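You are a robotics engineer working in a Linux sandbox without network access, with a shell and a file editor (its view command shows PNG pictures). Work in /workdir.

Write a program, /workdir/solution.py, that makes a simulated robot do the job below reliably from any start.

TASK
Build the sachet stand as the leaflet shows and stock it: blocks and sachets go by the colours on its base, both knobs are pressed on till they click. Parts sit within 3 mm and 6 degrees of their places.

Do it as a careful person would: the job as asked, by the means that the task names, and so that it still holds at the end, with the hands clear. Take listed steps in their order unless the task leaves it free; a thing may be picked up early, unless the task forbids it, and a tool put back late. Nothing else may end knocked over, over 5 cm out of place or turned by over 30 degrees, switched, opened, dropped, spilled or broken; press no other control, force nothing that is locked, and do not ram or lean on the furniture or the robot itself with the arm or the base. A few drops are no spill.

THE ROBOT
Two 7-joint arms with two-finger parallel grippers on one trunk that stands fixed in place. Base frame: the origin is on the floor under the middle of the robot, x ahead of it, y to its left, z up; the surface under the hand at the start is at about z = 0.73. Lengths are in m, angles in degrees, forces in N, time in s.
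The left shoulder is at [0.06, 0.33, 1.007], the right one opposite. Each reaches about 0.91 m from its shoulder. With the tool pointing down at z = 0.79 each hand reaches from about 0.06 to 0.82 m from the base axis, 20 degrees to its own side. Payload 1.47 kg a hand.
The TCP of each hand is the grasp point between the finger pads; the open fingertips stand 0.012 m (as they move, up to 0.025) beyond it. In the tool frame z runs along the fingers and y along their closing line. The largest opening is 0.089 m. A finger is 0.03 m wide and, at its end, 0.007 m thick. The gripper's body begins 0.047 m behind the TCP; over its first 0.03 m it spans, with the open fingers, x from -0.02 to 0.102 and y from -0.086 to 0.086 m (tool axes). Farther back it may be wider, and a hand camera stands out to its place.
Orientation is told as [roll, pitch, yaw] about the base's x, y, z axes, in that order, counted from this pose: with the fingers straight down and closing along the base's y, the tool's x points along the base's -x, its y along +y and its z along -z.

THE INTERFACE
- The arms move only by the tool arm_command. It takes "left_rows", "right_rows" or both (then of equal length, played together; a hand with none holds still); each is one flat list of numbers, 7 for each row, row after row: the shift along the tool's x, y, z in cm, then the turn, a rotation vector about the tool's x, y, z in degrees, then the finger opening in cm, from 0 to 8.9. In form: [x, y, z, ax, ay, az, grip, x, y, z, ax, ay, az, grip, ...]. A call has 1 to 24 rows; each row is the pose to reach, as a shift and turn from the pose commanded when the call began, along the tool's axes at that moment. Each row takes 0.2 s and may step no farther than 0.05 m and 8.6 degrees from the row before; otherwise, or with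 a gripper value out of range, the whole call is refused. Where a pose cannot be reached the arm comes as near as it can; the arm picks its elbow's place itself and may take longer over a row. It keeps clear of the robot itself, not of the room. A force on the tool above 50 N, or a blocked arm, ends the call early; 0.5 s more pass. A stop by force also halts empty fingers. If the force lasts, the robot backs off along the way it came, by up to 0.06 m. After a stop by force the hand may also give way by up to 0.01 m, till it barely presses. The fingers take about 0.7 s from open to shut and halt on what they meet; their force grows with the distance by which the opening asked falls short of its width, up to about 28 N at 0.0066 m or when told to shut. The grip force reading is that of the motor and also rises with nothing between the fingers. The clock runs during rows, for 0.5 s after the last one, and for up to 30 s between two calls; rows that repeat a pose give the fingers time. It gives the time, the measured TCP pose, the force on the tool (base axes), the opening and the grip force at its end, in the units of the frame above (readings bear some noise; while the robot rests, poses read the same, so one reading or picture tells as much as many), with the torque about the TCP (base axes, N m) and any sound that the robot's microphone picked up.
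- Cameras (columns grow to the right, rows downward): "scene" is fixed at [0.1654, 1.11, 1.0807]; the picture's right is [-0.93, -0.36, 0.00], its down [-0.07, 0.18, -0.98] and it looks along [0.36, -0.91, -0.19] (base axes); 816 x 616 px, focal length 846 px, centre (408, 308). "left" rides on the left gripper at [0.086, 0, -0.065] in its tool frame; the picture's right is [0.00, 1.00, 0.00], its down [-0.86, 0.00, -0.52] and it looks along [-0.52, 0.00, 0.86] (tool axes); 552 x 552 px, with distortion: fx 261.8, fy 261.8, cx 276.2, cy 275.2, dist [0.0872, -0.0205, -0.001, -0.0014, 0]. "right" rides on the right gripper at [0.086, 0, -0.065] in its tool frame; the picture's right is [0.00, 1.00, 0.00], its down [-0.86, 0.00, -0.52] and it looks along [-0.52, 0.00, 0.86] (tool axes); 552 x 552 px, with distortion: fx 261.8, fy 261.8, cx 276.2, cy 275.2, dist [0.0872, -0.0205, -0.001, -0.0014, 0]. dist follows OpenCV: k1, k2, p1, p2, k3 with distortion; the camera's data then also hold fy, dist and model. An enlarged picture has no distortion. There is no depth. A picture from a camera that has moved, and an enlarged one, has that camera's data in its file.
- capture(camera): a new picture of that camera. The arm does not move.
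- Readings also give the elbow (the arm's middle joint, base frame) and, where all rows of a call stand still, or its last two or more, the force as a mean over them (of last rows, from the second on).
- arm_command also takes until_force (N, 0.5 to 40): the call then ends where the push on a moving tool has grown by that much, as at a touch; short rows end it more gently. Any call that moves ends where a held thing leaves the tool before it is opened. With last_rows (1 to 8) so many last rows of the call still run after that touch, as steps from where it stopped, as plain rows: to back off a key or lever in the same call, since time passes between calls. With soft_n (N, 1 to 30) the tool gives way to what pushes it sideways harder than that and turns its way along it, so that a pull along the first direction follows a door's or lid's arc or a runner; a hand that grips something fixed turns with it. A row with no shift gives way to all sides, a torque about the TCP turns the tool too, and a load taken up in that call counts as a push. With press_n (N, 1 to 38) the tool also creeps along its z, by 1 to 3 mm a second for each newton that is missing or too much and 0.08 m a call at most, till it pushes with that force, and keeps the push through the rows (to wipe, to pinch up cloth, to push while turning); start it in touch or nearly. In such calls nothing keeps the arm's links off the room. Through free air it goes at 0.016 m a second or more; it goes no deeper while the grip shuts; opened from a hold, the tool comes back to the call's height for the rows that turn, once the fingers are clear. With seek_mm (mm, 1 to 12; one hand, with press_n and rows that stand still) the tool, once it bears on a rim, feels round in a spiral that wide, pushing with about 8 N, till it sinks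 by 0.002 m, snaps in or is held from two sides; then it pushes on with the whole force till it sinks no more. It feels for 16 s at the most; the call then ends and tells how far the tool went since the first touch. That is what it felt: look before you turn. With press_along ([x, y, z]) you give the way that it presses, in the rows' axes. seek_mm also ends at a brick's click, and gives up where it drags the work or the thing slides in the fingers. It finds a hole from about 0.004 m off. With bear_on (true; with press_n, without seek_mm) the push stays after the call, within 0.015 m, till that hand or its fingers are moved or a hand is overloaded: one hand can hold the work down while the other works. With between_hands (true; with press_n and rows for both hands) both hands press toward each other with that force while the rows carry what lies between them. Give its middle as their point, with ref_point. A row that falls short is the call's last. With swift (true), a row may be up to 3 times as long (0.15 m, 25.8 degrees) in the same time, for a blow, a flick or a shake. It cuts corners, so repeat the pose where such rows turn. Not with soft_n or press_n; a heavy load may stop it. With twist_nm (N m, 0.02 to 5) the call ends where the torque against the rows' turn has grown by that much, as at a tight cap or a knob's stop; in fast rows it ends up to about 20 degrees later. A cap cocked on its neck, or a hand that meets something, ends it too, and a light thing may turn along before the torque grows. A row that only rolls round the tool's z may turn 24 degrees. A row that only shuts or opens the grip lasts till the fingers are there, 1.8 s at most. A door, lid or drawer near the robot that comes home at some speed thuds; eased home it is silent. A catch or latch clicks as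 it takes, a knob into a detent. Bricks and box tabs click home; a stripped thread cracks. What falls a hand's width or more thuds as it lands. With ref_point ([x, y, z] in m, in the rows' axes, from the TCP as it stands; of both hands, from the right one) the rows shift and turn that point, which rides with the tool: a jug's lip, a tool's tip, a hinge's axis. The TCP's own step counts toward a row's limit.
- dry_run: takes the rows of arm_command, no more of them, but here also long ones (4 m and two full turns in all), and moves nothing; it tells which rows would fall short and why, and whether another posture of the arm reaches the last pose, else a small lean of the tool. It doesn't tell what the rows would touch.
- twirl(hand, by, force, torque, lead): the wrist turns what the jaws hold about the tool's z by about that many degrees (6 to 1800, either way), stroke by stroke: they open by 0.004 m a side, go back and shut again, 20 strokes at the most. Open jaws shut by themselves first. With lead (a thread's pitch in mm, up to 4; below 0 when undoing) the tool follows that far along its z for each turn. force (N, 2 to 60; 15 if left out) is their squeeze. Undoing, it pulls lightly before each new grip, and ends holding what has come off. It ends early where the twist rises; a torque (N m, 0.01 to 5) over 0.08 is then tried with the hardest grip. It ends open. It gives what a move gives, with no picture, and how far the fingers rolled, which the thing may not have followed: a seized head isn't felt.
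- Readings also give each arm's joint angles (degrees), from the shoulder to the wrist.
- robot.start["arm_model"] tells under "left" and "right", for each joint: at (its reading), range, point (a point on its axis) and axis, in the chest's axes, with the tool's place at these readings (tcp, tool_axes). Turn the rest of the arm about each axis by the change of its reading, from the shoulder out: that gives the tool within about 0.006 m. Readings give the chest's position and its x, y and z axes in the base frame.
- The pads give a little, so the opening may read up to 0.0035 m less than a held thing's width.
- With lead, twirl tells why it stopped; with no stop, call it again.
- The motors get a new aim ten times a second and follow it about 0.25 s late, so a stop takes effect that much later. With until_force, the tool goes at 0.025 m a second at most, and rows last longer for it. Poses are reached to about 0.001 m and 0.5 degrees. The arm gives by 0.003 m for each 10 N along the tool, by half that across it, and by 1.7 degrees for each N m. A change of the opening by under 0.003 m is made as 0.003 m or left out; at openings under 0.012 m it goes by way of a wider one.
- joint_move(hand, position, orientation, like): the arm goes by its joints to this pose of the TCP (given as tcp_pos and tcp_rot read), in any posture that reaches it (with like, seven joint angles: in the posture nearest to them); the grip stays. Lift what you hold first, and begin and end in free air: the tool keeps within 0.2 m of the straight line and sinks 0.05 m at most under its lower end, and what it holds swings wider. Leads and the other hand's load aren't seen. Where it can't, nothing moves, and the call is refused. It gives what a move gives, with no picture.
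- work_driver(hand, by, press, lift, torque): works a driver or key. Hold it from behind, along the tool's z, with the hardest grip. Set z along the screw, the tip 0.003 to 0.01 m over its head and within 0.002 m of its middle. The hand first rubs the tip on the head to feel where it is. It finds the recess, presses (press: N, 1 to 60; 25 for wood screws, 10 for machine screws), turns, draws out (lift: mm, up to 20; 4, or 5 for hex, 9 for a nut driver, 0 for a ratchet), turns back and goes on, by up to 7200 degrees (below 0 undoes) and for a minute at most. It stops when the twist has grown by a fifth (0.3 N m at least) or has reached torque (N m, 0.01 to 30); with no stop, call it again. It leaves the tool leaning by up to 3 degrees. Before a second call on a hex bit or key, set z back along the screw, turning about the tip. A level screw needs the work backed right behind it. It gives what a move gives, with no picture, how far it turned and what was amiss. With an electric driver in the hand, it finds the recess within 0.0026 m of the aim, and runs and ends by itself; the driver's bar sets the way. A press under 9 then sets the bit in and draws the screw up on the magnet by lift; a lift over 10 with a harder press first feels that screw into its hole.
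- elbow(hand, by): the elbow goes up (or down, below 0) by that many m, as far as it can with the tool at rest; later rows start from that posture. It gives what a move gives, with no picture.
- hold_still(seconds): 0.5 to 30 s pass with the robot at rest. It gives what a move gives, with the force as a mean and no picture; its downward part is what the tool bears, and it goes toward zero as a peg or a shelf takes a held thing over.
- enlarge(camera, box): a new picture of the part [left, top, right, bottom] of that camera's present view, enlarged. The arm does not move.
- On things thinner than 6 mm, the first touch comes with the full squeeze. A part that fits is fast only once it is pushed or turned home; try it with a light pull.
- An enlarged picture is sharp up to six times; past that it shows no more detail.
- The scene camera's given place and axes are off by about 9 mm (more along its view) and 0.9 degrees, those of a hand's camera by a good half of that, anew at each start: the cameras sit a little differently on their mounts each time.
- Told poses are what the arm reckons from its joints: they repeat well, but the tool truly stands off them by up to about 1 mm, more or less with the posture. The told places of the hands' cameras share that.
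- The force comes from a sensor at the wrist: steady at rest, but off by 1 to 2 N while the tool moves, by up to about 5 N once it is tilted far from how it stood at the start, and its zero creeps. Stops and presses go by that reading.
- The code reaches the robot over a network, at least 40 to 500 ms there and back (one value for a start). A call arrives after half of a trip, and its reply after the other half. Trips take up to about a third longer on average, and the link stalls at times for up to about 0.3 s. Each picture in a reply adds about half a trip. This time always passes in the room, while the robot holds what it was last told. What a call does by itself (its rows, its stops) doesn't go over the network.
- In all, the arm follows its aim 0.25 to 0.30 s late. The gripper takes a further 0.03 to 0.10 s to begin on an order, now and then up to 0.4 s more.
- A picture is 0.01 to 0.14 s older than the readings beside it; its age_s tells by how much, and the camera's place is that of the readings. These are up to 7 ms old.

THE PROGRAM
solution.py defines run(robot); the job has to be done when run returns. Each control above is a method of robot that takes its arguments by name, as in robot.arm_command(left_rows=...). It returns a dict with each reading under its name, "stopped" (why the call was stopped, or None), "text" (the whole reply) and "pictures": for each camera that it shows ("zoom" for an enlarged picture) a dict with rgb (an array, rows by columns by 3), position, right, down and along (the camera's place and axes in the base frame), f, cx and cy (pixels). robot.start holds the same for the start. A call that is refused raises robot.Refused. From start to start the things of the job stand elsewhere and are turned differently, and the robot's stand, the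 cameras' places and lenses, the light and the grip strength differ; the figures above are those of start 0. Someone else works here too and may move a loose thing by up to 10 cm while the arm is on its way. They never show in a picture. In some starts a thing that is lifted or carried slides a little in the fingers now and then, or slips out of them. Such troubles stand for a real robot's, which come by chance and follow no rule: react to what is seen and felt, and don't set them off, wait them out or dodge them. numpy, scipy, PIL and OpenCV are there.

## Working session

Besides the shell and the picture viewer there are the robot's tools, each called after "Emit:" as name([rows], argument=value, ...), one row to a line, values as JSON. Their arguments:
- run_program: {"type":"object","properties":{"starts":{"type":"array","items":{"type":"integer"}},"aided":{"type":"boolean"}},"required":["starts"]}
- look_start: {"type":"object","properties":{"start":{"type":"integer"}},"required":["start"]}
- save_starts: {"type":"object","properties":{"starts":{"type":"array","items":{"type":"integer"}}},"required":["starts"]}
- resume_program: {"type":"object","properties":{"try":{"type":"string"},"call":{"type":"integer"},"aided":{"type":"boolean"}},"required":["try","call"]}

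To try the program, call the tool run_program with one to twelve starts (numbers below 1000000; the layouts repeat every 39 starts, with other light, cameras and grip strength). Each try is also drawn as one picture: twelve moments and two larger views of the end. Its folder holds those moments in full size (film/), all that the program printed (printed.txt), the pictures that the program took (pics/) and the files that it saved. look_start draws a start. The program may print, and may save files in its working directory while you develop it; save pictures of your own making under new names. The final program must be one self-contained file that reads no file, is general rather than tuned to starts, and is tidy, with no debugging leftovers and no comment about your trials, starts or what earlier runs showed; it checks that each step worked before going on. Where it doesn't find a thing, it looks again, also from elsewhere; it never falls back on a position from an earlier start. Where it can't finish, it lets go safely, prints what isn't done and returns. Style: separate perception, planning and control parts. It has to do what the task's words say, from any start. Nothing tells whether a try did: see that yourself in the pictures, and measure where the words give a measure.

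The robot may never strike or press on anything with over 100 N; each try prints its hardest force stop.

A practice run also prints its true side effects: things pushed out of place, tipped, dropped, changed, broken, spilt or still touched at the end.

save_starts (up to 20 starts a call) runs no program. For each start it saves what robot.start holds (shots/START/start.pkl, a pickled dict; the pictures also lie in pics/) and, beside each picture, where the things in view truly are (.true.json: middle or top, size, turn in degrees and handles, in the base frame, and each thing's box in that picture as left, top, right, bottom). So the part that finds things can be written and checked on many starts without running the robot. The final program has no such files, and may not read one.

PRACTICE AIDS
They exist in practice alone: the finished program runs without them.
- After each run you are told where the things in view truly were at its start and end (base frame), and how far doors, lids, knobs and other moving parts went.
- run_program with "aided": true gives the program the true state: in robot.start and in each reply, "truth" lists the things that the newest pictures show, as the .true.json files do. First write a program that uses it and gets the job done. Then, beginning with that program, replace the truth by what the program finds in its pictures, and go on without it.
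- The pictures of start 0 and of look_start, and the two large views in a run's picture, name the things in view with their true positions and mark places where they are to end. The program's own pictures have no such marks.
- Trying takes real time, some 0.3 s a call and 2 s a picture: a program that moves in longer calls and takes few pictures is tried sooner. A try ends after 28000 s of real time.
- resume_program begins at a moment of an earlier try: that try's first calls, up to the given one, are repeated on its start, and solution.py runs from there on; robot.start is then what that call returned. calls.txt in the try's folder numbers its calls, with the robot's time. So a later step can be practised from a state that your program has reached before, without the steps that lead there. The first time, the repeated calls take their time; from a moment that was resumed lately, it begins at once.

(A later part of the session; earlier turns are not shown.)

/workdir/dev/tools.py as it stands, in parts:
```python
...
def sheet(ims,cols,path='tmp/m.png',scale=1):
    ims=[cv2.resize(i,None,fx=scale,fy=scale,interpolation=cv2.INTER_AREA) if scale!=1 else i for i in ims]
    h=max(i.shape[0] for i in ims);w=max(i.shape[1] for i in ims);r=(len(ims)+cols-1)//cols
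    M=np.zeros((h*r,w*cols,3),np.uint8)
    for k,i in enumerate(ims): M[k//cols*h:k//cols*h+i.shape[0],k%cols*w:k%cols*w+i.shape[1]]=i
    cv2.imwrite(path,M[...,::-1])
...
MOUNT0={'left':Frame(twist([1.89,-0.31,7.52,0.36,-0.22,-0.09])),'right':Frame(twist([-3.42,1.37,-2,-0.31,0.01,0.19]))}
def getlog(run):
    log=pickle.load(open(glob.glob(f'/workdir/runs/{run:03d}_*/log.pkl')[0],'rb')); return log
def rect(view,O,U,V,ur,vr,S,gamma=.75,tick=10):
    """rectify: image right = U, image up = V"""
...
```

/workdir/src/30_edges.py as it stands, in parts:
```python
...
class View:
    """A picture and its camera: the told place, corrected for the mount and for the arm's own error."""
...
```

View /workdir/tmp/m.png

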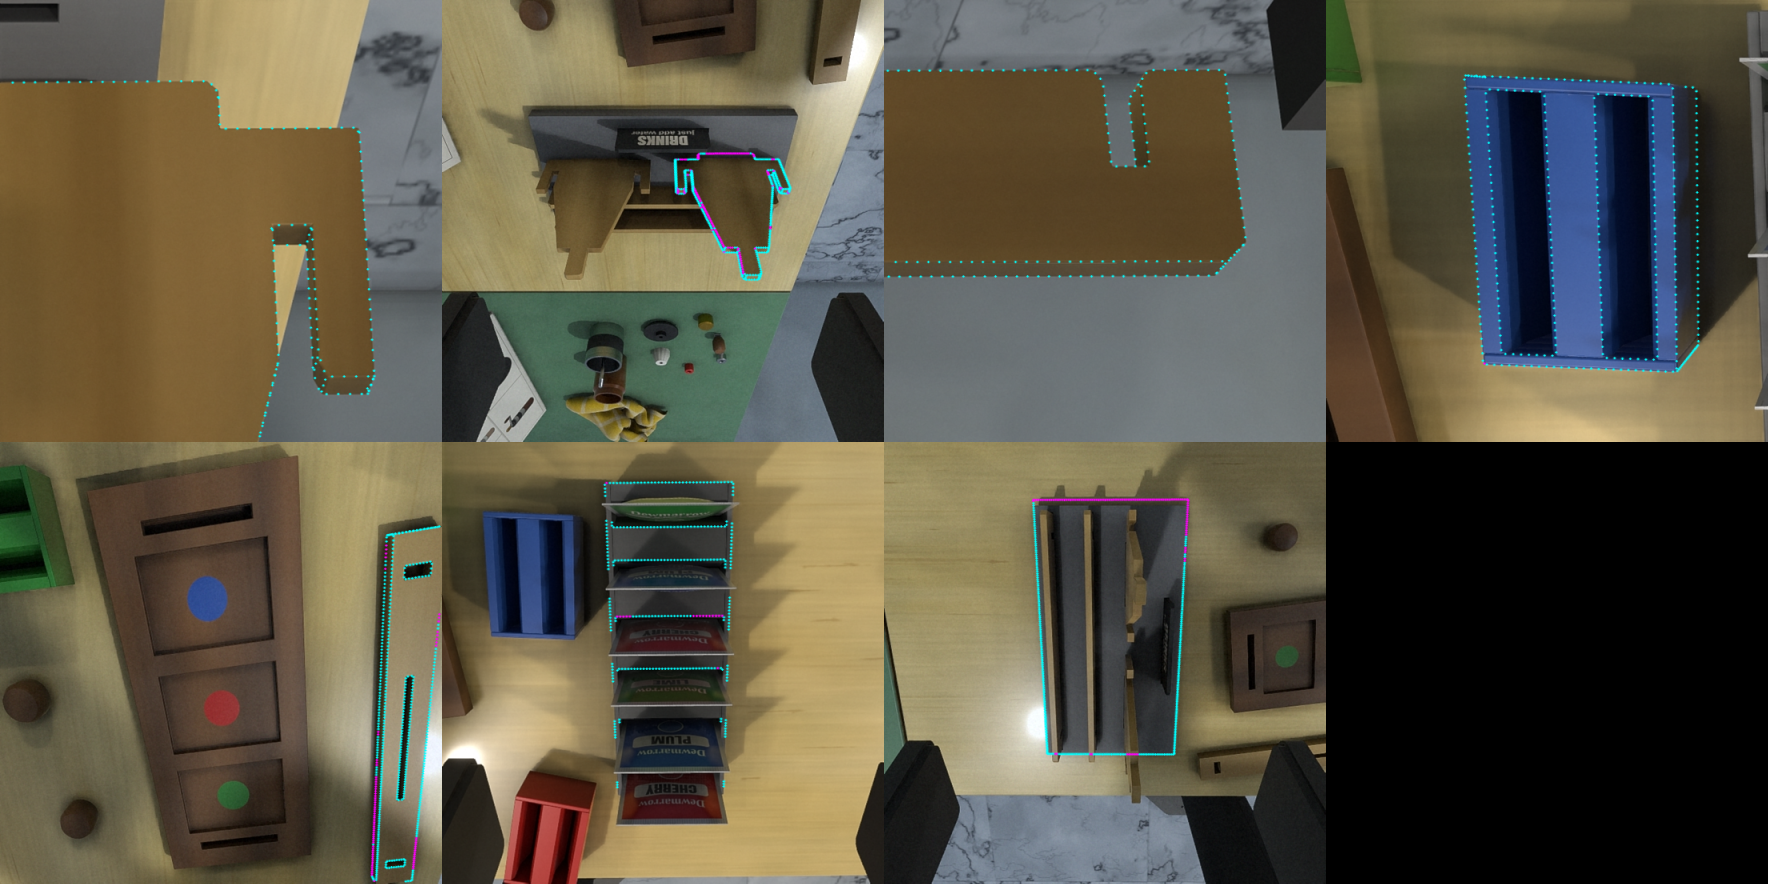

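```bash
cd /workdir; cat > dev/t5.py <<'E'
from tools import *
D={e['tag']:e for e in getlog(8)}
def V(k): return View(D[k]['pic'],MOUNT0[D[k]['hand']])
def O(k,dy,dz): return D[k]['other'][:3,3]+[1.2,dy+0.8,dz+1]
X,Z=(1,0,0),(0,0,1)
ims=[rect(V(k),O(k,-14,0),X,Z,(-10,95),(-30,110),4,.5) for k in('grip90_6','grip90_50','grip90_88.8')]+[rect(V('grip180_6'),O('grip180_6',-8,0),X,Z,(-65,110),(-30,150),3,.6)]
sheet([np.hstack([np.pad(i,((0,560-i.shape[0]),(0,0),(0,0))) for i in ims])],1)
E
python3 dev/t5.py
```

```text
(no output)
```

View /workdir/tmp/m.png

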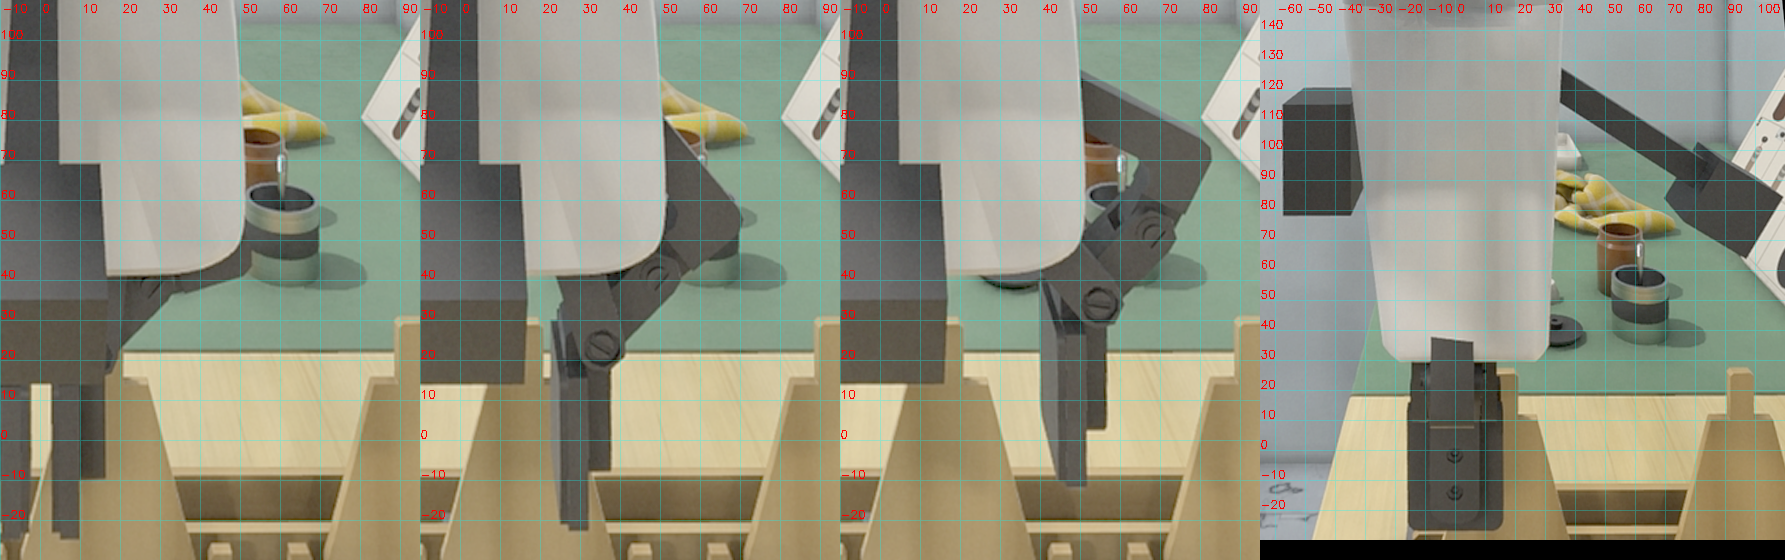

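```bash
cd /workdir; ls; ls src dev runs; wc -l src/*.py dev/*; cat src/00_head.py src/10_geometry.py
```

```text
dev
pics
runs
shots
show.py
show2.py
solution.py
src
start0
tmp
dev:
ba.py
e1.py
e2.py
e3.py
e4.py
e5.py
explib.py
mk.sh
mont.py
ortho0.py
rec.py
t1.py
t2.py
t3.py
t4.py
t5.py
t6.py
tools.py

runs:
003_start0
004_start0
005_start0
006_start0
007_start0
008_start0

src:
00_head.py
10_geometry.py
30_edges.py
50_kinematics.py
70_control.py
    8 src/00_head.py
  122 src/10_geometry.py
  211 src/30_edges.py
   91 src/50_kinematics.py
   96 src/70_control.py
   40 dev/ba.py
   10 dev/e1.py
   14 dev/e2.py
   24 dev/e3.py
   21 dev/e4.py
   33 dev/e5.py
   55 dev/explib.py
    8 dev/mk.sh
   17 dev/mont.py
   15 dev/ortho0.py
   19 dev/rec.py
   27 dev/t1.py
    8 dev/t2.py
   26 dev/t3.py
   14 dev/t4.py
    7 dev/t5.py
   59 dev/t6.py
   59 dev/tools.py
  984 total
import itertools

import cv2
import numpy as np
from scipy import ndimage
from scipy.spatial import ConvexHull
from scipy.spatial.transform import Rotation

# ----------------------------------------------------------------------------
# Geometry.  Lengths are in millimetres, angles in degrees, poses are 4x4.
# ----------------------------------------------------------------------------

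def pose(xyz=(0, 0, 0), yaw=0.0, pitch=0.0, roll=0.0):
    T = np.eye(4)
    T[:3, :3] = Rotation.from_euler("xyz", [roll, pitch, yaw], degrees=True).as_matrix()
    T[:3, 3] = xyz
    return T


def shift(x=0.0, y=0.0, z=0.0):
    T = np.eye(4)
    T[:3, 3] = x, y, z
    return T


def twist(v):
    """The pose made of a shift v[:3] and a rotation vector v[3:]."""
    T = shift(*v[:3])
    T[:3, :3] = cv2.Rodrigues(np.radians(np.asarray(v[3:], float)))[0]
    return T


def untwist(T):
    return np.r_[T[:3, 3], Rotation.from_matrix(T[:3, :3]).as_rotvec(degrees=True)]


def inv(T):
    out = np.eye(4)
    out[:3, :3] = T[:3, :3].T
    out[:3, 3] = -T[:3, :3].T @ T[:3, 3]
    return out


def apply(T, points):
    return np.asarray(points, float) @ T[:3, :3].T + T[:3, 3]


def gap(A, B):
    """Distance and angle between two poses."""
    v = untwist(inv(A) @ B)
    return np.linalg.norm(v[:3]), np.linalg.norm(v[3:])


def blend(A, B, s):
    return A @ twist(s * untwist(inv(A) @ B))


def heading(T):
    return np.degrees(np.arctan2(T[1, 0], T[0, 0]))


def lean(T):
    return np.degrees(np.arccos(np.clip(T[2, 2], -1, 1)))


def wrap(angle, period=360.0):
    return (angle + period / 2) % period - period / 2


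def unit(v):
    v = np.asarray(v, float)
    return v / np.maximum(np.linalg.norm(v, axis=-1, keepdims=True), 1e-12)


def box(x0, x1, y0, y1, z0, z1):
    return np.array(list(itertools.product((x0, x1), (y0, y1), (z0, z1))), float)


def loop(corners):
    corners = np.asarray(corners, float)
    return list(zip(corners, np.roll(corners, -1, axis=0)))


def rectangle(x, y, half_x, half_y, z):
    return np.array([(x + a * half_x, y + b * half_y, z) for a, b in ((1, 1), (-1, 1), (-1, -1), (1, -1))])


def circle(x, y, radius, z, n=20):
    a = np.arange(n) * 2 * np.pi / n
    return np.c_[x + radius * np.cos(a), y + radius * np.sin(a), np.full(n, z)]


def frustum_edges(top, bottom):
    return loop(top) + loop(bottom) + list(zip(top, bottom))


class Shape:
    """A rigid part: convex solids, which hide and collide, and edges, which show in pictures."""

    def __init__(self, solids, edges=(), step=3.0):
        self.solids = [np.asarray(s, float) for s in solids]
        self.corners = np.vstack(self.solids)
        faces = [np.unique(ConvexHull(s).equations.round(6), axis=0) for s in self.solids]
        most = max(len(f) for f in faces)
        self.planes = np.array([f[np.arange(most) % len(f)] for f in faces])
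        points, tangents, owners = [np.zeros((0, 3))], [np.zeros((0, 3))], [np.zeros(0, int)]
        for k, (a, b) in enumerate(edges):
            n = max(1, int(round(np.linalg.norm(b - a) / step)))
            points.append(a + (np.arange(n)[:, None] + 0.5) / n * (b - a))
            tangents.append(np.tile(unit(b - a), (n, 1)))
            owners.append(np.full(n, k))
        self.points, self.tangents, self.owners = map(np.concatenate, (points, tangents, owners))

    def outline(self, eye):
        """Edge points and their directions as seen from eye (all in the part's frame)."""
        return self.points, self.tangents

    def distance(self, points):
        """How far points lie outside the part (at least); negative inside."""
        d = np.einsum("nk,mpk->nmp", points, self.planes[..., :3]) + self.planes[..., 3]
        return d.max(2).min(1)

    def hides(self, points, eye, margin=-0.25):
        """Which points the part, grown by margin, hides from eye."""
        a = np.einsum("nk,mpk->nmp", points, self.planes[..., :3]) + self.planes[..., 3] - margin
        slope = self.planes[..., :3] @ eye + self.planes[..., 3] - margin - a
        t = -a / np.where(np.abs(slope) < 1e-9, 1e-9, slope)
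        enter = np.where(slope <= -1e-9, t, 0.0).max(2).clip(0, None)
        leave = np.where(slope > -1e-9, t, 1.0).min(2).clip(None, 1)
        return (leave > enter).any(1)
```

```bash
cd /workdir; cat src/30_edges.py
```

```text
# ----------------------------------------------------------------------------
# Perception, part 1: cameras, and fitting the parts' edges to pictures.
# ----------------------------------------------------------------------------

class Frame:
    """A pose under estimation, with a prior of the given spread about where it began."""

    def __init__(self, T=None, spread=(0,) * 6):
        self.prior = np.eye(4) if T is None else T.copy()
        self.T = self.prior.copy()
        self.spread = np.array(spread, float)
        self.error = self.spread.copy()


class Body(Frame):
    """A part in a fit.  Its edges are sought unless it only stands in the way."""

    def __init__(self, shape, T, spread=(0,) * 6, sought=True):
        super().__init__(T, spread)
        self.shape, self.sought = shape, sought
        self.seen = self.matched = 0

    @property
    def support(self):
        return self.matched / max(self.seen, 1)


class View:
    """A picture and its camera: the told place, corrected for the mount and for the arm's own error."""

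    def __init__(self, picture, mount, screens=(), play=(0,) * 6):
        self.rgb = np.ascontiguousarray(picture["rgb"])
        self.size = np.array(self.rgb.shape[1::-1])
        self.focal = np.array([picture["f"], picture.get("fy", picture["f"])], float)
        self.centre = np.array([picture["cx"], picture["cy"]]) - 0.5
        self.dist = np.asarray(picture.get("dist", np.zeros(5)), float)
        self.told = shift(*(1000 * np.asarray(picture["position"])))
        axes = np.array([picture["right"], picture["down"], picture["along"]]).T
        self.told[:3, :3] = Rotation.from_matrix(axes).as_matrix()
        self.mount, self.play, self.screens = mount, Frame(None, play), list(screens)
        self.tone = cv2.GaussianBlur(np.log(self.rgb.astype(np.float32) + 14), (0, 0), 0.8)
        self.grain = 1.5 * float(np.median(np.abs(np.diff(self.tone, axis=1)).mean(2))) + 0.001

    @property
    def T(self):
        return self.told @ self.mount.T @ self.play.T

    def pixels(self, local):
        """Pixels of points given in the camera's frame; far outside the picture where they are out of sight."""
        n = local[..., :2] / np.maximum(local[..., 2:], 1.0)
        r2 = (n ** 2).sum(-1, keepdims=True)
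        k1, k2, p1, p2, k3 = self.dist
        skew = 2 * n * (n @ [p2, p1])[..., None] + r2 * [p2, p1]
        bent = n * (1 + r2 * (k1 + r2 * (k2 + r2 * k3))) + skew
        return np.where(r2 < 3.5, bent, n * 10) * self.focal + self.centre

    def project(self, points):
        return self.pixels(apply(inv(self.T), points))

    def rays(self, pixels):
        K = np.array([[self.focal[0], 0, self.centre[0]], [0, self.focal[1], self.centre[1]], [0, 0, 1]])
        n = cv2.undistortPoints(np.asarray(pixels, float).reshape(-1, 1, 2), K, self.dist)[:, 0]
        return np.c_[n, np.ones(len(n))] @ self.T[:3, :3].T

    def on_level(self, pixels, z):
        rays, eye = self.rays(pixels), self.T[:3, 3]
        return eye + rays * ((z - eye[2]) / rays[:, 2:])

    def inside(self, pixels, border=2):
        return ((pixels > border) & (pixels < self.size - 1 - border)).all(-1)

    def shows(self, points, bodies=(), own=None):
        """Which points are in the picture, hidden neither by the grippers nor by the bodies."""
        shown = self.inside(self.project(points))
        eye = self.T[:3, 3]
        for other in [*bodies, *self.screens]:
            back = inv(other.T)
            rest = np.flatnonzero(shown)
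            margin = -0.25 if other is own or other.sought else 1.0
            shown[rest] = ~other.shape.hides(apply(back, points[rest]), apply(back, eye), margin)
        return shown


def lookup(image, pixels):
    """Interpolated values of the image at an (a, b, 2) array of pixels."""
    return cv2.remap(image, pixels.astype(np.float32), None, cv2.INTER_LINEAR, borderMode=cv2.BORDER_REPLICATE)


class Trace:
    """The edge points of one body in one view, and the steps of tone found across them."""

    def __init__(self, view, body, bodies, reach):
        self.view, self.body = view, body
        points, tangents = body.shape.outline(apply(inv(body.T), view.T[:3, 3]))
        world = apply(body.T, points)
        depth = apply(inv(view.T), world)[:, 2]
        pixels = view.project(world)
        along = view.project(apply(body.T, points + 0.5 * tangents)) - pixels
        zoom = view.focal[0] / np.maximum(depth, 1.0)
        keep = view.shows(world, bodies, body) & (np.linalg.norm(along, axis=1) > 0.12 * zoom)
        self.points, self.origin, self.zoom = points[keep], pixels[keep], zoom[keep]
        self.count = len(self.points)
        if not self.count:
            return
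        along = unit(along[keep])
        self.normals = np.c_[-along[:, 1], along[:, 0]]
        self.half = int(np.clip(reach * np.median(self.zoom), 3, 80)) + 3
        across = np.arange(-self.half - 1, self.half + 2)
        lines = self.origin[:, None] + across[:, None] * self.normals[:, None]
        tone = np.mean([lookup(view.tone, lines + s * along[:, None]) for s in (-3, -1.5, 0, 1.5, 3)], axis=0)
        slope = np.sqrt((((tone[:, 2:] - tone[:, :-2]) / 2) ** 2).mean(2)) * view.inside(lines[:, 1:-1], 1)
        left, middle, right = slope[:, :-2], slope[:, 1:-1], slope[:, 2:]
        peak = np.where((middle > left) & (middle >= right), middle, 0)
        best = np.argsort(-peak, axis=1)[:, :8]
        left, middle, right, peak = (np.take_along_axis(a, best, 1) for a in (left, middle, right, peak))
        self.steps = best + 1 - self.half + (right - left) / np.maximum(4 * middle - 2 * left - 2 * right, 1e-9)
        near = ndimage.maximum_filter1d(slope, 9, axis=1)[:, 1:-1]
        contrast = (peak / np.maximum(np.take_along_axis(near, best, 1), 1e-9)) ** 0.7
        excess = np.clip(peak - 1.2 * view.grain, 0, None)
        self.strength = contrast * excess / (excess + 2.0 * view.grain + 0.004)

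    def offsets(self):
        """Where the edge points now fall along their search lines, and how that changes with the frames."""
        relative = inv(self.view.T) @ self.body.T
        local = apply(relative, self.points)
        pixels = self.view.pixels(local)
        g = np.stack([((self.view.pixels(local + 0.01 * e) - pixels) * self.normals).sum(1) / 0.01
                      for e in np.eye(3)], axis=1)
        own = g @ relative[:3, :3]
        by_body = np.c_[own, np.radians(np.cross(self.points, own))]
        by_camera = -np.c_[g, np.radians(np.cross(local, g))]
        return ((pixels - self.origin) * self.normals).sum(1), by_body, by_camera

    def match(self, offsets, width):
        """The way from each point to its most likely step of tone, in pixels, and the trust in that."""
        ways = self.steps - offsets[:, None]
        trust = self.strength * np.exp(-0.5 * (ways / self.width(width)[:, None]) ** 2)
        best = trust.argmax(1)[:, None]
        return np.take_along_axis(ways, best, 1)[:, 0], np.take_along_axis(trust, best, 1)[:, 0]

    def width(self, millimetres):
        return np.hypot(millimetres * self.zoom, 0.6)

    def scores(self, moves, width):
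        """How well the edges would fit if the points were moved by each row of moves (pixels)."""
        line = np.arange(-2 * self.half, 2 * self.half + 1) / 2
        table = (self.strength[:, :, None] * np.exp(
            -0.5 * ((self.steps[:, :, None] - line) / self.width(width)[:, None, None]) ** 2)).max(1)
        table[:, [0, -1]] = 0
        index = np.clip(np.rint(2 * moves + 2 * self.half).astype(np.int32), 0, len(line) - 1)
        return table[np.arange(self.count), index].sum(1)


def trace_all(views, bodies, reach, only=None):
    traces = [Trace(v, b, bodies, reach) for v in views for b in bodies if b.sought and only in (None, b)]
    return [t for t in traces if t.count]


def hunt(views, bodies, body, spans, rounds=3, draws=4000):
    """Search widely for the body's pose, within spans (shifts and turns about its own axes)."""
    spans = np.array(spans, float)
    radius = np.linalg.norm(body.shape.points, axis=1).mean()
    size = max(spans[:3].max(), np.radians(spans[3:].max()) * radius)
    traces = trace_all(views, bodies, 1.6 * size, body)
    if not traces:
        return
    slopes = [t.offsets()[1] for t in traces]
    random = np.random.default_rng(0)
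    leaders, scale = np.zeros((1, 6)), 1.0
    for _ in range(rounds):
        tries = leaders[random.integers(len(leaders), size=draws)] + scale * spans * random.uniform(-1, 1, (draws, 6))
        tries = np.vstack([leaders, tries.clip(-spans, spans)])
        width = max(0.15 * scale * size, 0.25)
        score = sum(t.scores(tries @ s.T, width) for t, s in zip(traces, slopes))
        score = score * (1 - 0.01 * ((tries / np.maximum(spans, 1e-9)) ** 2).sum(1))
        leaders = tries[np.argsort(-score)[:draws // 200]]
        scale *= 0.35
    body.T = body.T @ twist(leaders[0])


def refine(views, bodies, widths=(0.8, 0.4, 0.2)):
    """Adjust all free frames together, so that the bodies' edges lie on the pictures' steps of tone."""
    frames = [*bodies, *(v.mount for v in views), *(v.play for v in views)]
    frames = [f for f in dict.fromkeys(frames) if f.spread.any()]
    columns = {f: slice(6 * k, 6 * k + 6) for k, f in enumerate(frames)}
    stiffness = np.concatenate([1 / np.maximum(f.spread, 1e-4) ** 2 for f in frames] + [np.zeros(0)])
    for width in widths:
        traces = trace_all(views, bodies, 3 * width)
        for _ in range(4 if frames else 0):
            H = np.diag(stiffness)
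            g = -stiffness * np.concatenate([untwist(inv(f.prior) @ f.T) for f in frames])
            for trace in traces:
                offsets, by_body, by_camera = trace.offsets()
                ways, trust = trace.match(offsets, width)
                J = np.zeros((trace.count, len(g)))
                for frame, slope in ((trace.body, by_body), (trace.view.mount, by_camera),
                                     (trace.view.play, by_camera)):
                    if frame in columns:
                        J[:, columns[frame]] = slope
                weighted = J.T * (trust / (2 * trace.width(width)) ** 2)
                H += weighted @ J
                g += weighted @ ways
            covariance = np.linalg.inv(H)
            for frame in frames:
                frame.T = frame.T @ twist((covariance @ g)[columns[frame]])
                frame.error = np.sqrt(np.diag(covariance)[columns[frame]])
    for body in bodies:
        body.seen = body.matched = 0
    for trace in traces:
        trace.body.seen += trace.count
        trace.body.matched += int((trace.match(trace.offsets()[0], 0.3)[1] > 0.2).sum())
```

```bash
cd /workdir; cat src/50_kinematics.py src/70_control.py; cat dev/mk.sh dev/rec.py dev/tools.py dev/t6.py
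```

```text
# ----------------------------------------------------------------------------
# Planning, part 1: what an arm can reach.
# ----------------------------------------------------------------------------

TOOL_DOWN = np.diag([-1.0, 1.0, -1.0, 1.0])
STRAIGHT_ELBOW = 25.0


def tool_pose(xyz, yaw=0.0, pitch=0.0, roll=0.0):
    return pose(xyz, yaw, pitch, roll) @ TOOL_DOWN


class Arm:
    """The kinematic model of one arm."""

    def __init__(self, model, chest):
        self.zero = np.array(model["at"], float)
        self.low, self.high = np.array(model["range"], float).T
        self.points = apply(chest, 1000 * np.array(model["point"]))
        self.axes = unit(np.array(model["axis"]) @ chest[:3, :3].T)
        self.tool = shift(*apply(chest, 1000 * np.array(model["tcp"])))
        self.tool[:3, :3] = Rotation.from_matrix(chest[:3, :3] @ np.array(model["tool_axes"]).T).as_matrix()
        self.shoulder = self.points[0]

    def forward(self, joints):
        """The tool's pose and its Jacobian (mm and degrees for each degree)."""
        turns = Rotation.from_rotvec(self.axes * (joints - self.zero)[:, None], degrees=True).as_matrix()
        R, t = np.eye(3), np.zeros(3)
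        points, axes = np.zeros((7, 3)), np.zeros((7, 3))
        for k, (turn, point, axis) in enumerate(zip(turns, self.points, self.axes)):
            points[k], axes[k] = R @ point + t, R @ axis
            R = R @ turn
            t = points[k] - R @ point
        T = shift(*(R @ self.tool[:3, 3] + t))
        T[:3, :3] = R @ self.tool[:3, :3]
        return T, np.vstack([np.radians(np.cross(axes, T[:3, 3] - points)).T, axes.T])

    def step_to(self, joints, goal, rounds=12):
        """The joints for goal that lie nearest to the given ones, or None."""
        joints = np.array(joints, float)
        for _ in range(rounds):
            T, J = self.forward(joints)
            turn = np.degrees(cv2.Rodrigues(goal[:3, :3] @ T[:3, :3].T)[0].ravel())
            miss = np.r_[goal[:3, 3] - T[:3, 3], turn]
            if np.abs(miss).max() < 0.2:
                return joints
            step = J.T @ np.linalg.solve(J @ J.T + 1e-3 * np.eye(6), miss)
            joints += step * min(1.0, 25 / np.abs(step).max())
        return None

    def slack(self, joints):
        """Degrees left to the nearest end of a joint; a straight elbow counts as one."""
        return min((joints - self.low).min(), (self.high - joints).min(), joints[3] - STRAIGHT_ELBOW)

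    def spare_reach(self, goal):
        """Millimetres by which the wrist could go farther from the shoulder."""
        shoulder = apply(inv(goal), self.shoulder)
        wrist = apply(inv(self.tool), self.points[5])
        longest = np.linalg.norm(np.diff(self.points[[0, 3, 5]], axis=0), axis=1).sum()
        return longest - np.hypot(np.hypot(*shoulder[:2]) - np.hypot(*wrist[:2]), shoulder[2] - wrist[2])

    def posture(self, goal, swing=0.0):
        """Joints for goal with the elbow up, or swung aside by about that angle; None if out of reach."""
        if self.spare_reach(goal) < 3:
            return None
        way = goal[:3, 3] - 200 * goal[:3, 2] - self.shoulder
        azimuth = np.degrees(np.arctan2(way[1], way[0])) * self.axes[0, 2]
        joints = np.array([azimuth - swing, 15.0, 1.3 * swing, 95.0, 0.0, 75.0, 0.0])
        T, J = self.forward(joints)
        joints[6] = np.sign(J[3:, 6] @ T[:3, 2]) * untwist(inv(T) @ goal)[5]
        T = self.forward(joints)[0]
        for s in (0.34, 0.67, 1.0):
            joints = self.step_to(joints, blend(T, goal, s))
            if joints is None:
                return None
        joints[6] = wrap(joints[6])
        return joints

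    def follow(self, joints, path):
        """The joints at the end of a path of poses and the least slack on the way."""
        T, least = self.forward(joints)[0], self.slack(joints)
        for goal in path:
            length, angle = gap(T, goal)
            count = int(max(length / 60, angle / 25)) + 1
            for k in range(count):
                joints = self.step_to(joints, blend(T, goal, (k + 1) / count))
                if joints is None:
                    return None, -np.inf
                least = min(least, self.slack(joints))
            T = goal
        return joints, least
# ----------------------------------------------------------------------------
# Control: one hand, its camera and its force sensor.
# ----------------------------------------------------------------------------

FULLY_OPEN = 88.8


class Trouble(Exception):
    """A step did not go as planned."""


class Hand:
    def __init__(self, robot, side):
        self.robot, self.side, self.reading = robot, side, robot.start
        chest = shift(*(1000 * np.array(robot.start["chest position"])))
        chest[:3, :3] = np.array(robot.start["chest axes"]).T
        self.arm = Arm(robot.start["arm_model"][side], chest)
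        self.aim = self.measured
        self.opening = min(self.width, FULLY_OPEN)
        self.mount = Frame()
        self.sight = np.zeros(3)

    def read(self, name):
        return np.array(self.reading[f"{self.side}_{name}"], float)

    @property
    def measured(self):
        roll, pitch, yaw = self.read("tcp_rot")
        return tool_pose(1000 * self.read("tcp_pos"), yaw, pitch, roll)

    @property
    def joints(self):
        return self.read("joint angles")

    @property
    def width(self):
        return 1000 * float(self.read("grip_width"))

    @property
    def force(self):
        return self.read("wrist_force")

    def settle(self):
        """In free air the measured pose tells what is commanded."""
        length, angle = gap(self.aim, self.measured)
        if length > 0.8 or angle > 0.25:
            self.aim = self.measured

    def play(self, poses, **options):
        """One call that goes through the poses.  Returns why it ended early, or None."""
        rows = []
        for T in poses:
            v = untwist(inv(self.aim) @ T)
            rows += [*(v[:3] / 10), *v[3:], self.opening / 10]
        self.reading = self.robot.arm_command(**{f"{self.side}_rows": [float(v) for v in rows]}, **options)
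        short = next((key for key in self.reading if "out of reach" in key), None)
        early = self.reading["stopped"] or short
        self.aim = self.measured if early else poses[-1]
        return early

    def move(self, *path, step=35.0, turn=8.0, rest=0, **options):
        """Go along straight lines through the poses.  Returns why it ended early, or None."""
        poses, T = [], self.aim
        for goal in path:
            length, angle = gap(T, goal)
            count = int(max(length / step, angle / turn) - 1e-6) + 1
            poses += [blend(T, goal, (k + 1) / count) for k in range(count)]
            T = goal
        poses += [T] * rest
        while poses:
            count = 1
            while count < min(24, len(poses)) and gap(self.aim, poses[count])[1] < 170:
                count += 1
            early = self.play(poses[:count], **options)
            if early:
                return early
            poses = poses[count:]
        return None

    def go(self, *path, **options):
        early = self.move(*path, **options)
        if early:
            raise Trouble(f"the {self.side} arm did not get there ({early})")

    def swing(self, goal, joints):
        """Go by the joints to goal, in the given posture."""
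        roll, pitch, yaw = Rotation.from_matrix((goal @ TOOL_DOWN)[:3, :3]).as_euler("xyz", degrees=True)
        self.reading = self.robot.joint_move(hand=self.side, position=[float(v) / 1000 for v in goal[:3, 3]],
                                             orientation=[float(roll), float(pitch), float(yaw)],
                                             like=[float(v) for v in joints])
        self.aim = goal
        self.settle()

    def grip(self, opening, rest=1):
        self.opening = float(np.clip(opening, 0, FULLY_OPEN))
        return self.play([self.aim] * (1 + rest))
#!/bin/bash
# mk.sh [extra files]: assemble solution.py
cd /workdir
python3 - "$@" <<'P'
import glob,sys
fs=sorted(glob.glob('src/*.py'))+sys.argv[1:]
open('solution.py','w').write('\n\n\n'.join(open(f).read().strip('\n') for f in fs)+'\n')
P
import pickle
LOG=[]
CAMT=np.eye(4);CAMT[:3,:3]=Rotation.from_euler('xyz',[-31.13,0,90],degrees=True).as_matrix();CAMT[:3,3]=[86,0,-65]
def shot(h,tag,pts=None,pad=8,**extra):
    if pts is None: pic=h.robot.capture(camera=h.side)['pictures'][h.side]
    else:
        q=apply(inv(h.measured@CAMT),np.atleast_2d(pts)); n=q[:,:2]/q[:,2:]; r2=(n**2).sum(1,keepdims=True)
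        uv=n*(1+.0872*r2-.0205*r2**2)*261.8+276
        pic=h.robot.enlarge(camera=h.side,box=[int(np.clip(v,0,552)) for v in (*(uv.min(0)-pad),*(uv.max(0)+pad))])['pictures']['zoom']
    LOG.append(dict(tag=tag,hand=h.side,pic=pic,read={k:v for k,v in h.reading.items() if k not in('pictures','text')},**extra))
def aimat(target,dist,yaw,pitch,off=0):
    T=tool_pose((0,0,0),yaw,pitch); a=np.radians(31.1-off)
    T[:3,3]=np.array(target)-T[:3,:3]@np.array([-np.sin(a),0,np.cos(a)])*dist-T[:3,:3]@CAMT[:3,3]
    return T
def sw(h,T):
    q=max((q for q in (h.arm.posture(T,s) for s in (0,-30,30)) if q is not None),key=lambda q:min(h.arm.slack(q),20))
    h.swing(T,q); print(h.side,'swing',T[:3,3].round(),q.round(),h.joints)
def st(h,tag=''): print(tag,h.side,h.reading['time'],h.measured[:3,3].round(1),h.read('tcp_rot'),'F',h.force,'T',h.read('wrist_torque'),'w',round(h.width,1),h.read('grasp_force'),h.reading['stopped'],{k:v for k,v in h.reading.items() if not k.startswith(('left_','right_','chest','text','pictures','time','stopped')) and 'allow' not in k})
def save(): pickle.dump(LOG,open('log.pkl','wb'))
import glob,pickle,sys,os,json,time
def load(upto='99'):
    src=''.join(open(f).read()+'\n\n' for f in sorted(glob.glob('/workdir/src/*.py')) if os.path.basename(f)[:2]<=upto)
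    return src
exec(compile(load(os.environ.get('UPTO','99')),'src','exec'),globals())
np.set_printoptions(suppress=True,linewidth=200,precision=2)
def overlay(view,bodies,scale=1,gain=1.0):
    im=cv2.resize(np.clip(view.rgb*gain,0,255).astype(np.uint8),None,fx=scale,fy=scale,interpolation=cv2.INTER_CUBIC)
    for t in trace_all([view],bodies,1.0):
        w,tr=t.match(t.offsets()[0],0.3)
        for p,k in zip(t.origin,tr):
            q=((p+.5)*scale-.5)
            cv2.circle(im,(int(q[0]*8),int(q[1]*8)),7,(0,255,255) if k>0.2 else (255,0,255),-1,cv2.LINE_AA,3)
    return im
def sheet(ims,cols,path='tmp/m.png',scale=1):
    ims=[cv2.resize(i,None,fx=scale,fy=scale,interpolation=cv2.INTER_AREA) if scale!=1 else i for i in ims]
    h=max(i.shape[0] for i in ims);w=max(i.shape[1] for i in ims);r=(len(ims)+cols-1)//cols
    M=np.zeros((h*r,w*cols,3),np.uint8)
    for k,i in enumerate(ims): M[k//cols*h:k//cols*h+i.shape[0],k%cols*w:k%cols*w+i.shape[1]]=i
    cv2.imwrite(path,M[...,::-1])
def fit_dims(make,dims,free,views,T,others=(),widths=(0.8,0.5,0.3,0.2,0.2),spread=(5,5,0.01,0.01,0.01,5)):
    """fit named dimensions of a shape together with its pose; cameras fixed"""
    dims=dict(dims); body=Body(make(**dims),T,spread)
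    for width in widths:
        for it in range(2):
            body.shape=make(**dims); rows=[];rhs=[]
            for t in trace_all(views,[body,*others],3*width,body):
                o,bb,bc=t.offsets(); ways,trust=t.match(o,width)
                eye=apply(inv(body.T),t.view.T[:3,3])
                P0=body.shape.outline(eye)[0]
                from scipy.spatial import cKDTree
                idx=cKDTree(P0).query(t.points)[1]; cols=[]
                for k in free:
                    P1=make(**{**dims,k:dims[k]+1e-4}).outline(eye)[0]
                    if len(P1)!=len(P0): P1=2*P0-make(**{**dims,k:dims[k]-1e-4}).outline(eye)[0]
                    cols.append((((P1-P0)[idx]/1e-4)*bb[:,:3]).sum(1))
                w=np.sqrt(trust)/t.width(width)/2
                rows.append(np.c_[bb,np.array(cols).T.reshape(t.count,-1)]*w[:,None]); rhs.append(ways*w)
            A=np.vstack(rows);b=np.concatenate(rhs); st=np.r_[1/np.array(spread,float)**2,np.full(len(free),.3)]
            C=np.linalg.inv(A.T@A+np.diag(st)); g=A.T@b; g[:6]-=st[:6]*untwist(inv(body.prior)@body.T); x=C@g
            body.T=body.T@twist(x[:6])
            for k,d in zip(free,x[6:]): dims[k]+=d
    body.shape=make(**dims)
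    print('pose',body.T[:3,3],heading(body.T).round(2),'lean',lean(body.T).round(2),' '.join(f'{k}={dims[k]:.2f}±{s:.2f}' for k,s in zip(free,np.sqrt(np.diag(C))[6:])))
    return dims,body
MOUNT0={'left':Frame(twist([1.89,-0.31,7.52,0.36,-0.22,-0.09])),'right':Frame(twist([-3.42,1.37,-2,-0.31,0.01,0.19]))}
def getlog(run):
    log=pickle.load(open(glob.glob(f'/workdir/runs/{run:03d}_*/log.pkl')[0],'rb')); return log
def rect(view,O,U,V,ur,vr,S,gamma=.75,tick=10):
    """rectify: image right = U, image up = V"""
    u,v=np.meshgrid(np.arange(ur[0]*S,ur[1]*S)/S,np.arange(vr[1]*S,vr[0]*S,-1)/S)
    X=np.array(O,float)+u[...,None]*np.array(U,float)+v[...,None]*np.array(V,float)
    im=cv2.remap(view.rgb,view.project(X).astype(np.float32),None,cv2.INTER_CUBIC); im=(255*(im/255.)**gamma).astype(np.uint8)
    g=im.copy()
    for k in range(int(np.ceil(ur[0]/tick))*tick,int(ur[1]),tick):
        x=int((k-ur[0])*S); g[:,x]=(0,255,255); cv2.putText(im,str(k),(x+2,12),0,.38,(255,0,0));cv2.putText(g,str(k),(x+2,12),0,.38,(255,0,0))
    for k in range(int(np.ceil(vr[0]/tick))*tick+tick,int(vr[1]),tick):
        y=int((vr[1]-k)*S); g[y]=(0,255,255); cv2.putText(im,str(k),(0,y-2),0,.38,(255,0,0));cv2.putText(g,str(k),(0,y-2),0,.38,(255,0,0))
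    return cv2.addWeighted(im,.7,g,.3,0)
from tools import *
log=getlog(8); log5=getlog(5)
def V(e,play=(0,)*6): return View(e['pic'],MOUNT0[e['hand']],play=play)
def plate(half,t):
    o=np.array(half,float); o=np.vstack([o,o[::-1]*[-1,1]])
    f=[np.c_[o[:,0],np.full(len(o),s*t/2),o[:,1]] for s in(1,-1)]
    return frustum_edges(*f)
def prism(half,t): return [(sx*x,s*t/2,z) for x,z in half for sx in(1,-1) for s in(1,-1)]
def board(tab=30,tc=2,tz=2,sh=10,W=55,pt=60,c1=1.5,c1z=1.5,c2=1.5,c2z=3,no=45.5,ni=38.5,nz=30,bz=57,tw=17.5,sz=135,te=6,H=162,c3=1.5,c3z=2,t=6):
    half=[(tab-tc,0),(tab,tz),(tab,sh),(W,sh),(W,pt-c1z),(W-c1,pt),(no+c2,pt),(no,pt-c2z),(no,nz),(ni,nz),(ni,bz),(tw,sz),(te,sz),(te,H-c3z),(te-c3,H)]
    return Shape([prism(half[:2]+[(tab,20)],t),box(-W,W,-t/2,t/2,sh,nz),box(no,W,-t/2,t/2,sh,pt-2),box(-W,-no,-t/2,t/2,sh,pt-2),prism([(ni,sh),(ni,bz),(tw,sz)],t),prism([(te,100),(te,H-c3z),(te-c3,H)],t)],plate(half,t),2)
import inspect
def dflt(f): return {k:p.default for k,p in inspect.signature(f).parameters.items()}
def run(f,free,views,T,others=(),spread=(3,3,3,2,2,2),pre=None,widths=(0.8,0.5,0.3,0.2,0.15)):
    b=Body(f(),T,spread); hunt(views[:1],[b,*others],b,pre or (3,3,3,0,0,0)); refine(views,[b,*others],(1.5,.8,.4))
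    for v in views: v.play=Frame(v.play.T)
    d,b=fit_dims(f,dflt(f),free or list(dflt(f)),views,b.T,others,widths,spread)
    return [overlay(v,[b,*others]) for v in views]
P=(.5,.5,.5,.05,.05,.05)
ims=[]
if __name__=='__main__':
    es=[e for e in log if e['tag'] in('board180','boarddet0','boarddet1')]
    fing=Body(Shape([box(-16,16,-15,15,-25,60)]),shift(*es[0]['other'][:3,3]),sought=False)
    ims+=run(board,'tab tc tz sh pt c1 c1z c2 c2z no ni nz bz tw t'.split(),[V(e) for e in es],shift(*es[0]['other'][:3,3])@shift(0,0,-139),[fing])[1:2]
    es=[e for e in log if e['tag'] in('rack','racka')]
    ims+=run(board,'sh W pt no ni nz bz tw sz te H c3 c3z t'.split(),[V(e,P) for e in es],shift(527,272,735),spread=(3,3,.3,2,.1,1))[2:3]
    def rail(L=125,H=40,c=4,n=105,nw=3.5,nz=20,cx=1.7,cz=3,t=6):
        half=[(n-nw-cx,0),(n-nw,cz),(n-nw,nz),(n+nw,nz),(n+nw,cz),(n+nw+cx,0),(L,0),(L,H-c),(L-c,H)]
        return Shape([box(nw-n,n-nw,-t/2,t/2,0,H),prism([(L,nz),(L,H-c),(L-c,H)],t),box(n+nw,L,-t/2,t/2,0,30),box(-L,-n-nw,-t/2,t/2,0,30)],plate(half,t),2)
    es=[e for e in log if e['tag'] in('rail180','raildet0','raildet1')]
    fing.T=shift(*es[0]['other'][:3,3])
    ims+=run(rail,'H c n nw nz cx cz t'.split(),[V(e) for e in es],shift(*es[0]['other'][:3,3])@shift(0,0,-47.5),[fing])[1:2]
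    def sign(L=45,H=47,c=4,cx=1.5,cz=2,t=4):
        half=[(L-cx,0),(L,cz),(L,H-c),(L-c,H)]
        return Shape([prism(half,t)],plate(half,t),2)
    es=[e for e in log if e['tag'] in('sign180','signdet0','signdet1')]
    fing.T=shift(*es[0]['other'][:3,3])
    run(sign,'H c cx cz t'.split(),[V(e) for e in es],shift(*es[0]['other'][:3,3])@shift(0,0,-51),[fing])
    def block(L=37,W=26,H=36,s=13,sw=7.5,sl=34):
        e=frustum_edges(rectangle(0,0,L,W,H),rectangle(0,0,L,W,0))
        for k in(-1,1): e+=loop(rectangle(0,k*s,sl,sw,H))
        return Shape([box(-L,L,-W,W,0,H)],e,2)
    ims+=run(block,None,[V(e,P) for e in log if e['tag']=='blue'][::2],pose((644,-151,730),-3),spread=(3,3,.01,.01,.01,3))[:1]
    run(block,None,[V(e,P) for e in log if e['tag']=='block'],pose((455,-145,730),-12),spread=(3,3,.01,.01,.01,3))
    def bar(L=125,W=15,H=12,n=105,nx=3.7,ny=6.7,sl=45.5,sw=2.5):
        e=frustum_edges(rectangle(0,0,L,W,H),rectangle(0,0,L,W,0))+loop(rectangle(0,0,sl,sw,H))
        for k in(-1,1): e+=loop(rectangle(k*n,0,nx,ny,H))
        return Shape([box(-L,L,-W,W,0,H)],e,2)
    ims+=run(bar,None,[V(e,P) for e in log5 if e['tag']=='basez'][:13],pose((459,63,730),-82),spread=(3,3,.01,.01,.01,3))[2:3]
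    def srack(L=104,W=37,H=30,p=34,sw=7.5,sl=34):
        e=frustum_edges(rectangle(0,0,L,W,H),rectangle(0,0,L,W,0))
        for k in range(6): e+=loop(rectangle((k-2.5)*p,0,sw,sl,H))
        return Shape([box(-L,L,-W,W,0,H)],e,2)
    sach=[Body(Shape([box(-4,4,-33,33,0,82)]),shift(x,-235,734),sought=False) for x in(509,543,580,611,645,682)]
    ims+=run(srack,None,[V(e,P) for e in log if e['tag'] in('srack','sracka')],pose((595,-235,730),0),sach,spread=(3,3,.01,.01,.01,3),widths=(3,2,1,.5,.3,.2))[:1]
    def rack(L=135,W=72,H=15):
        return Shape([box(-L,L,-W,W,0,H)],frustum_edges(rectangle(0,0,L,W,H),rectangle(0,0,L,W,0)),2)
    ims+=run(rack,None,[V(e,P) for e in log if e['tag'] in('rack','racka','rackb')],pose((595,291,730),0),spread=(3,3,.01,.01,.01,3),widths=(3,2,1,.5,.3,.2))[:1]
    sheet(ims,4,scale=.8)
```

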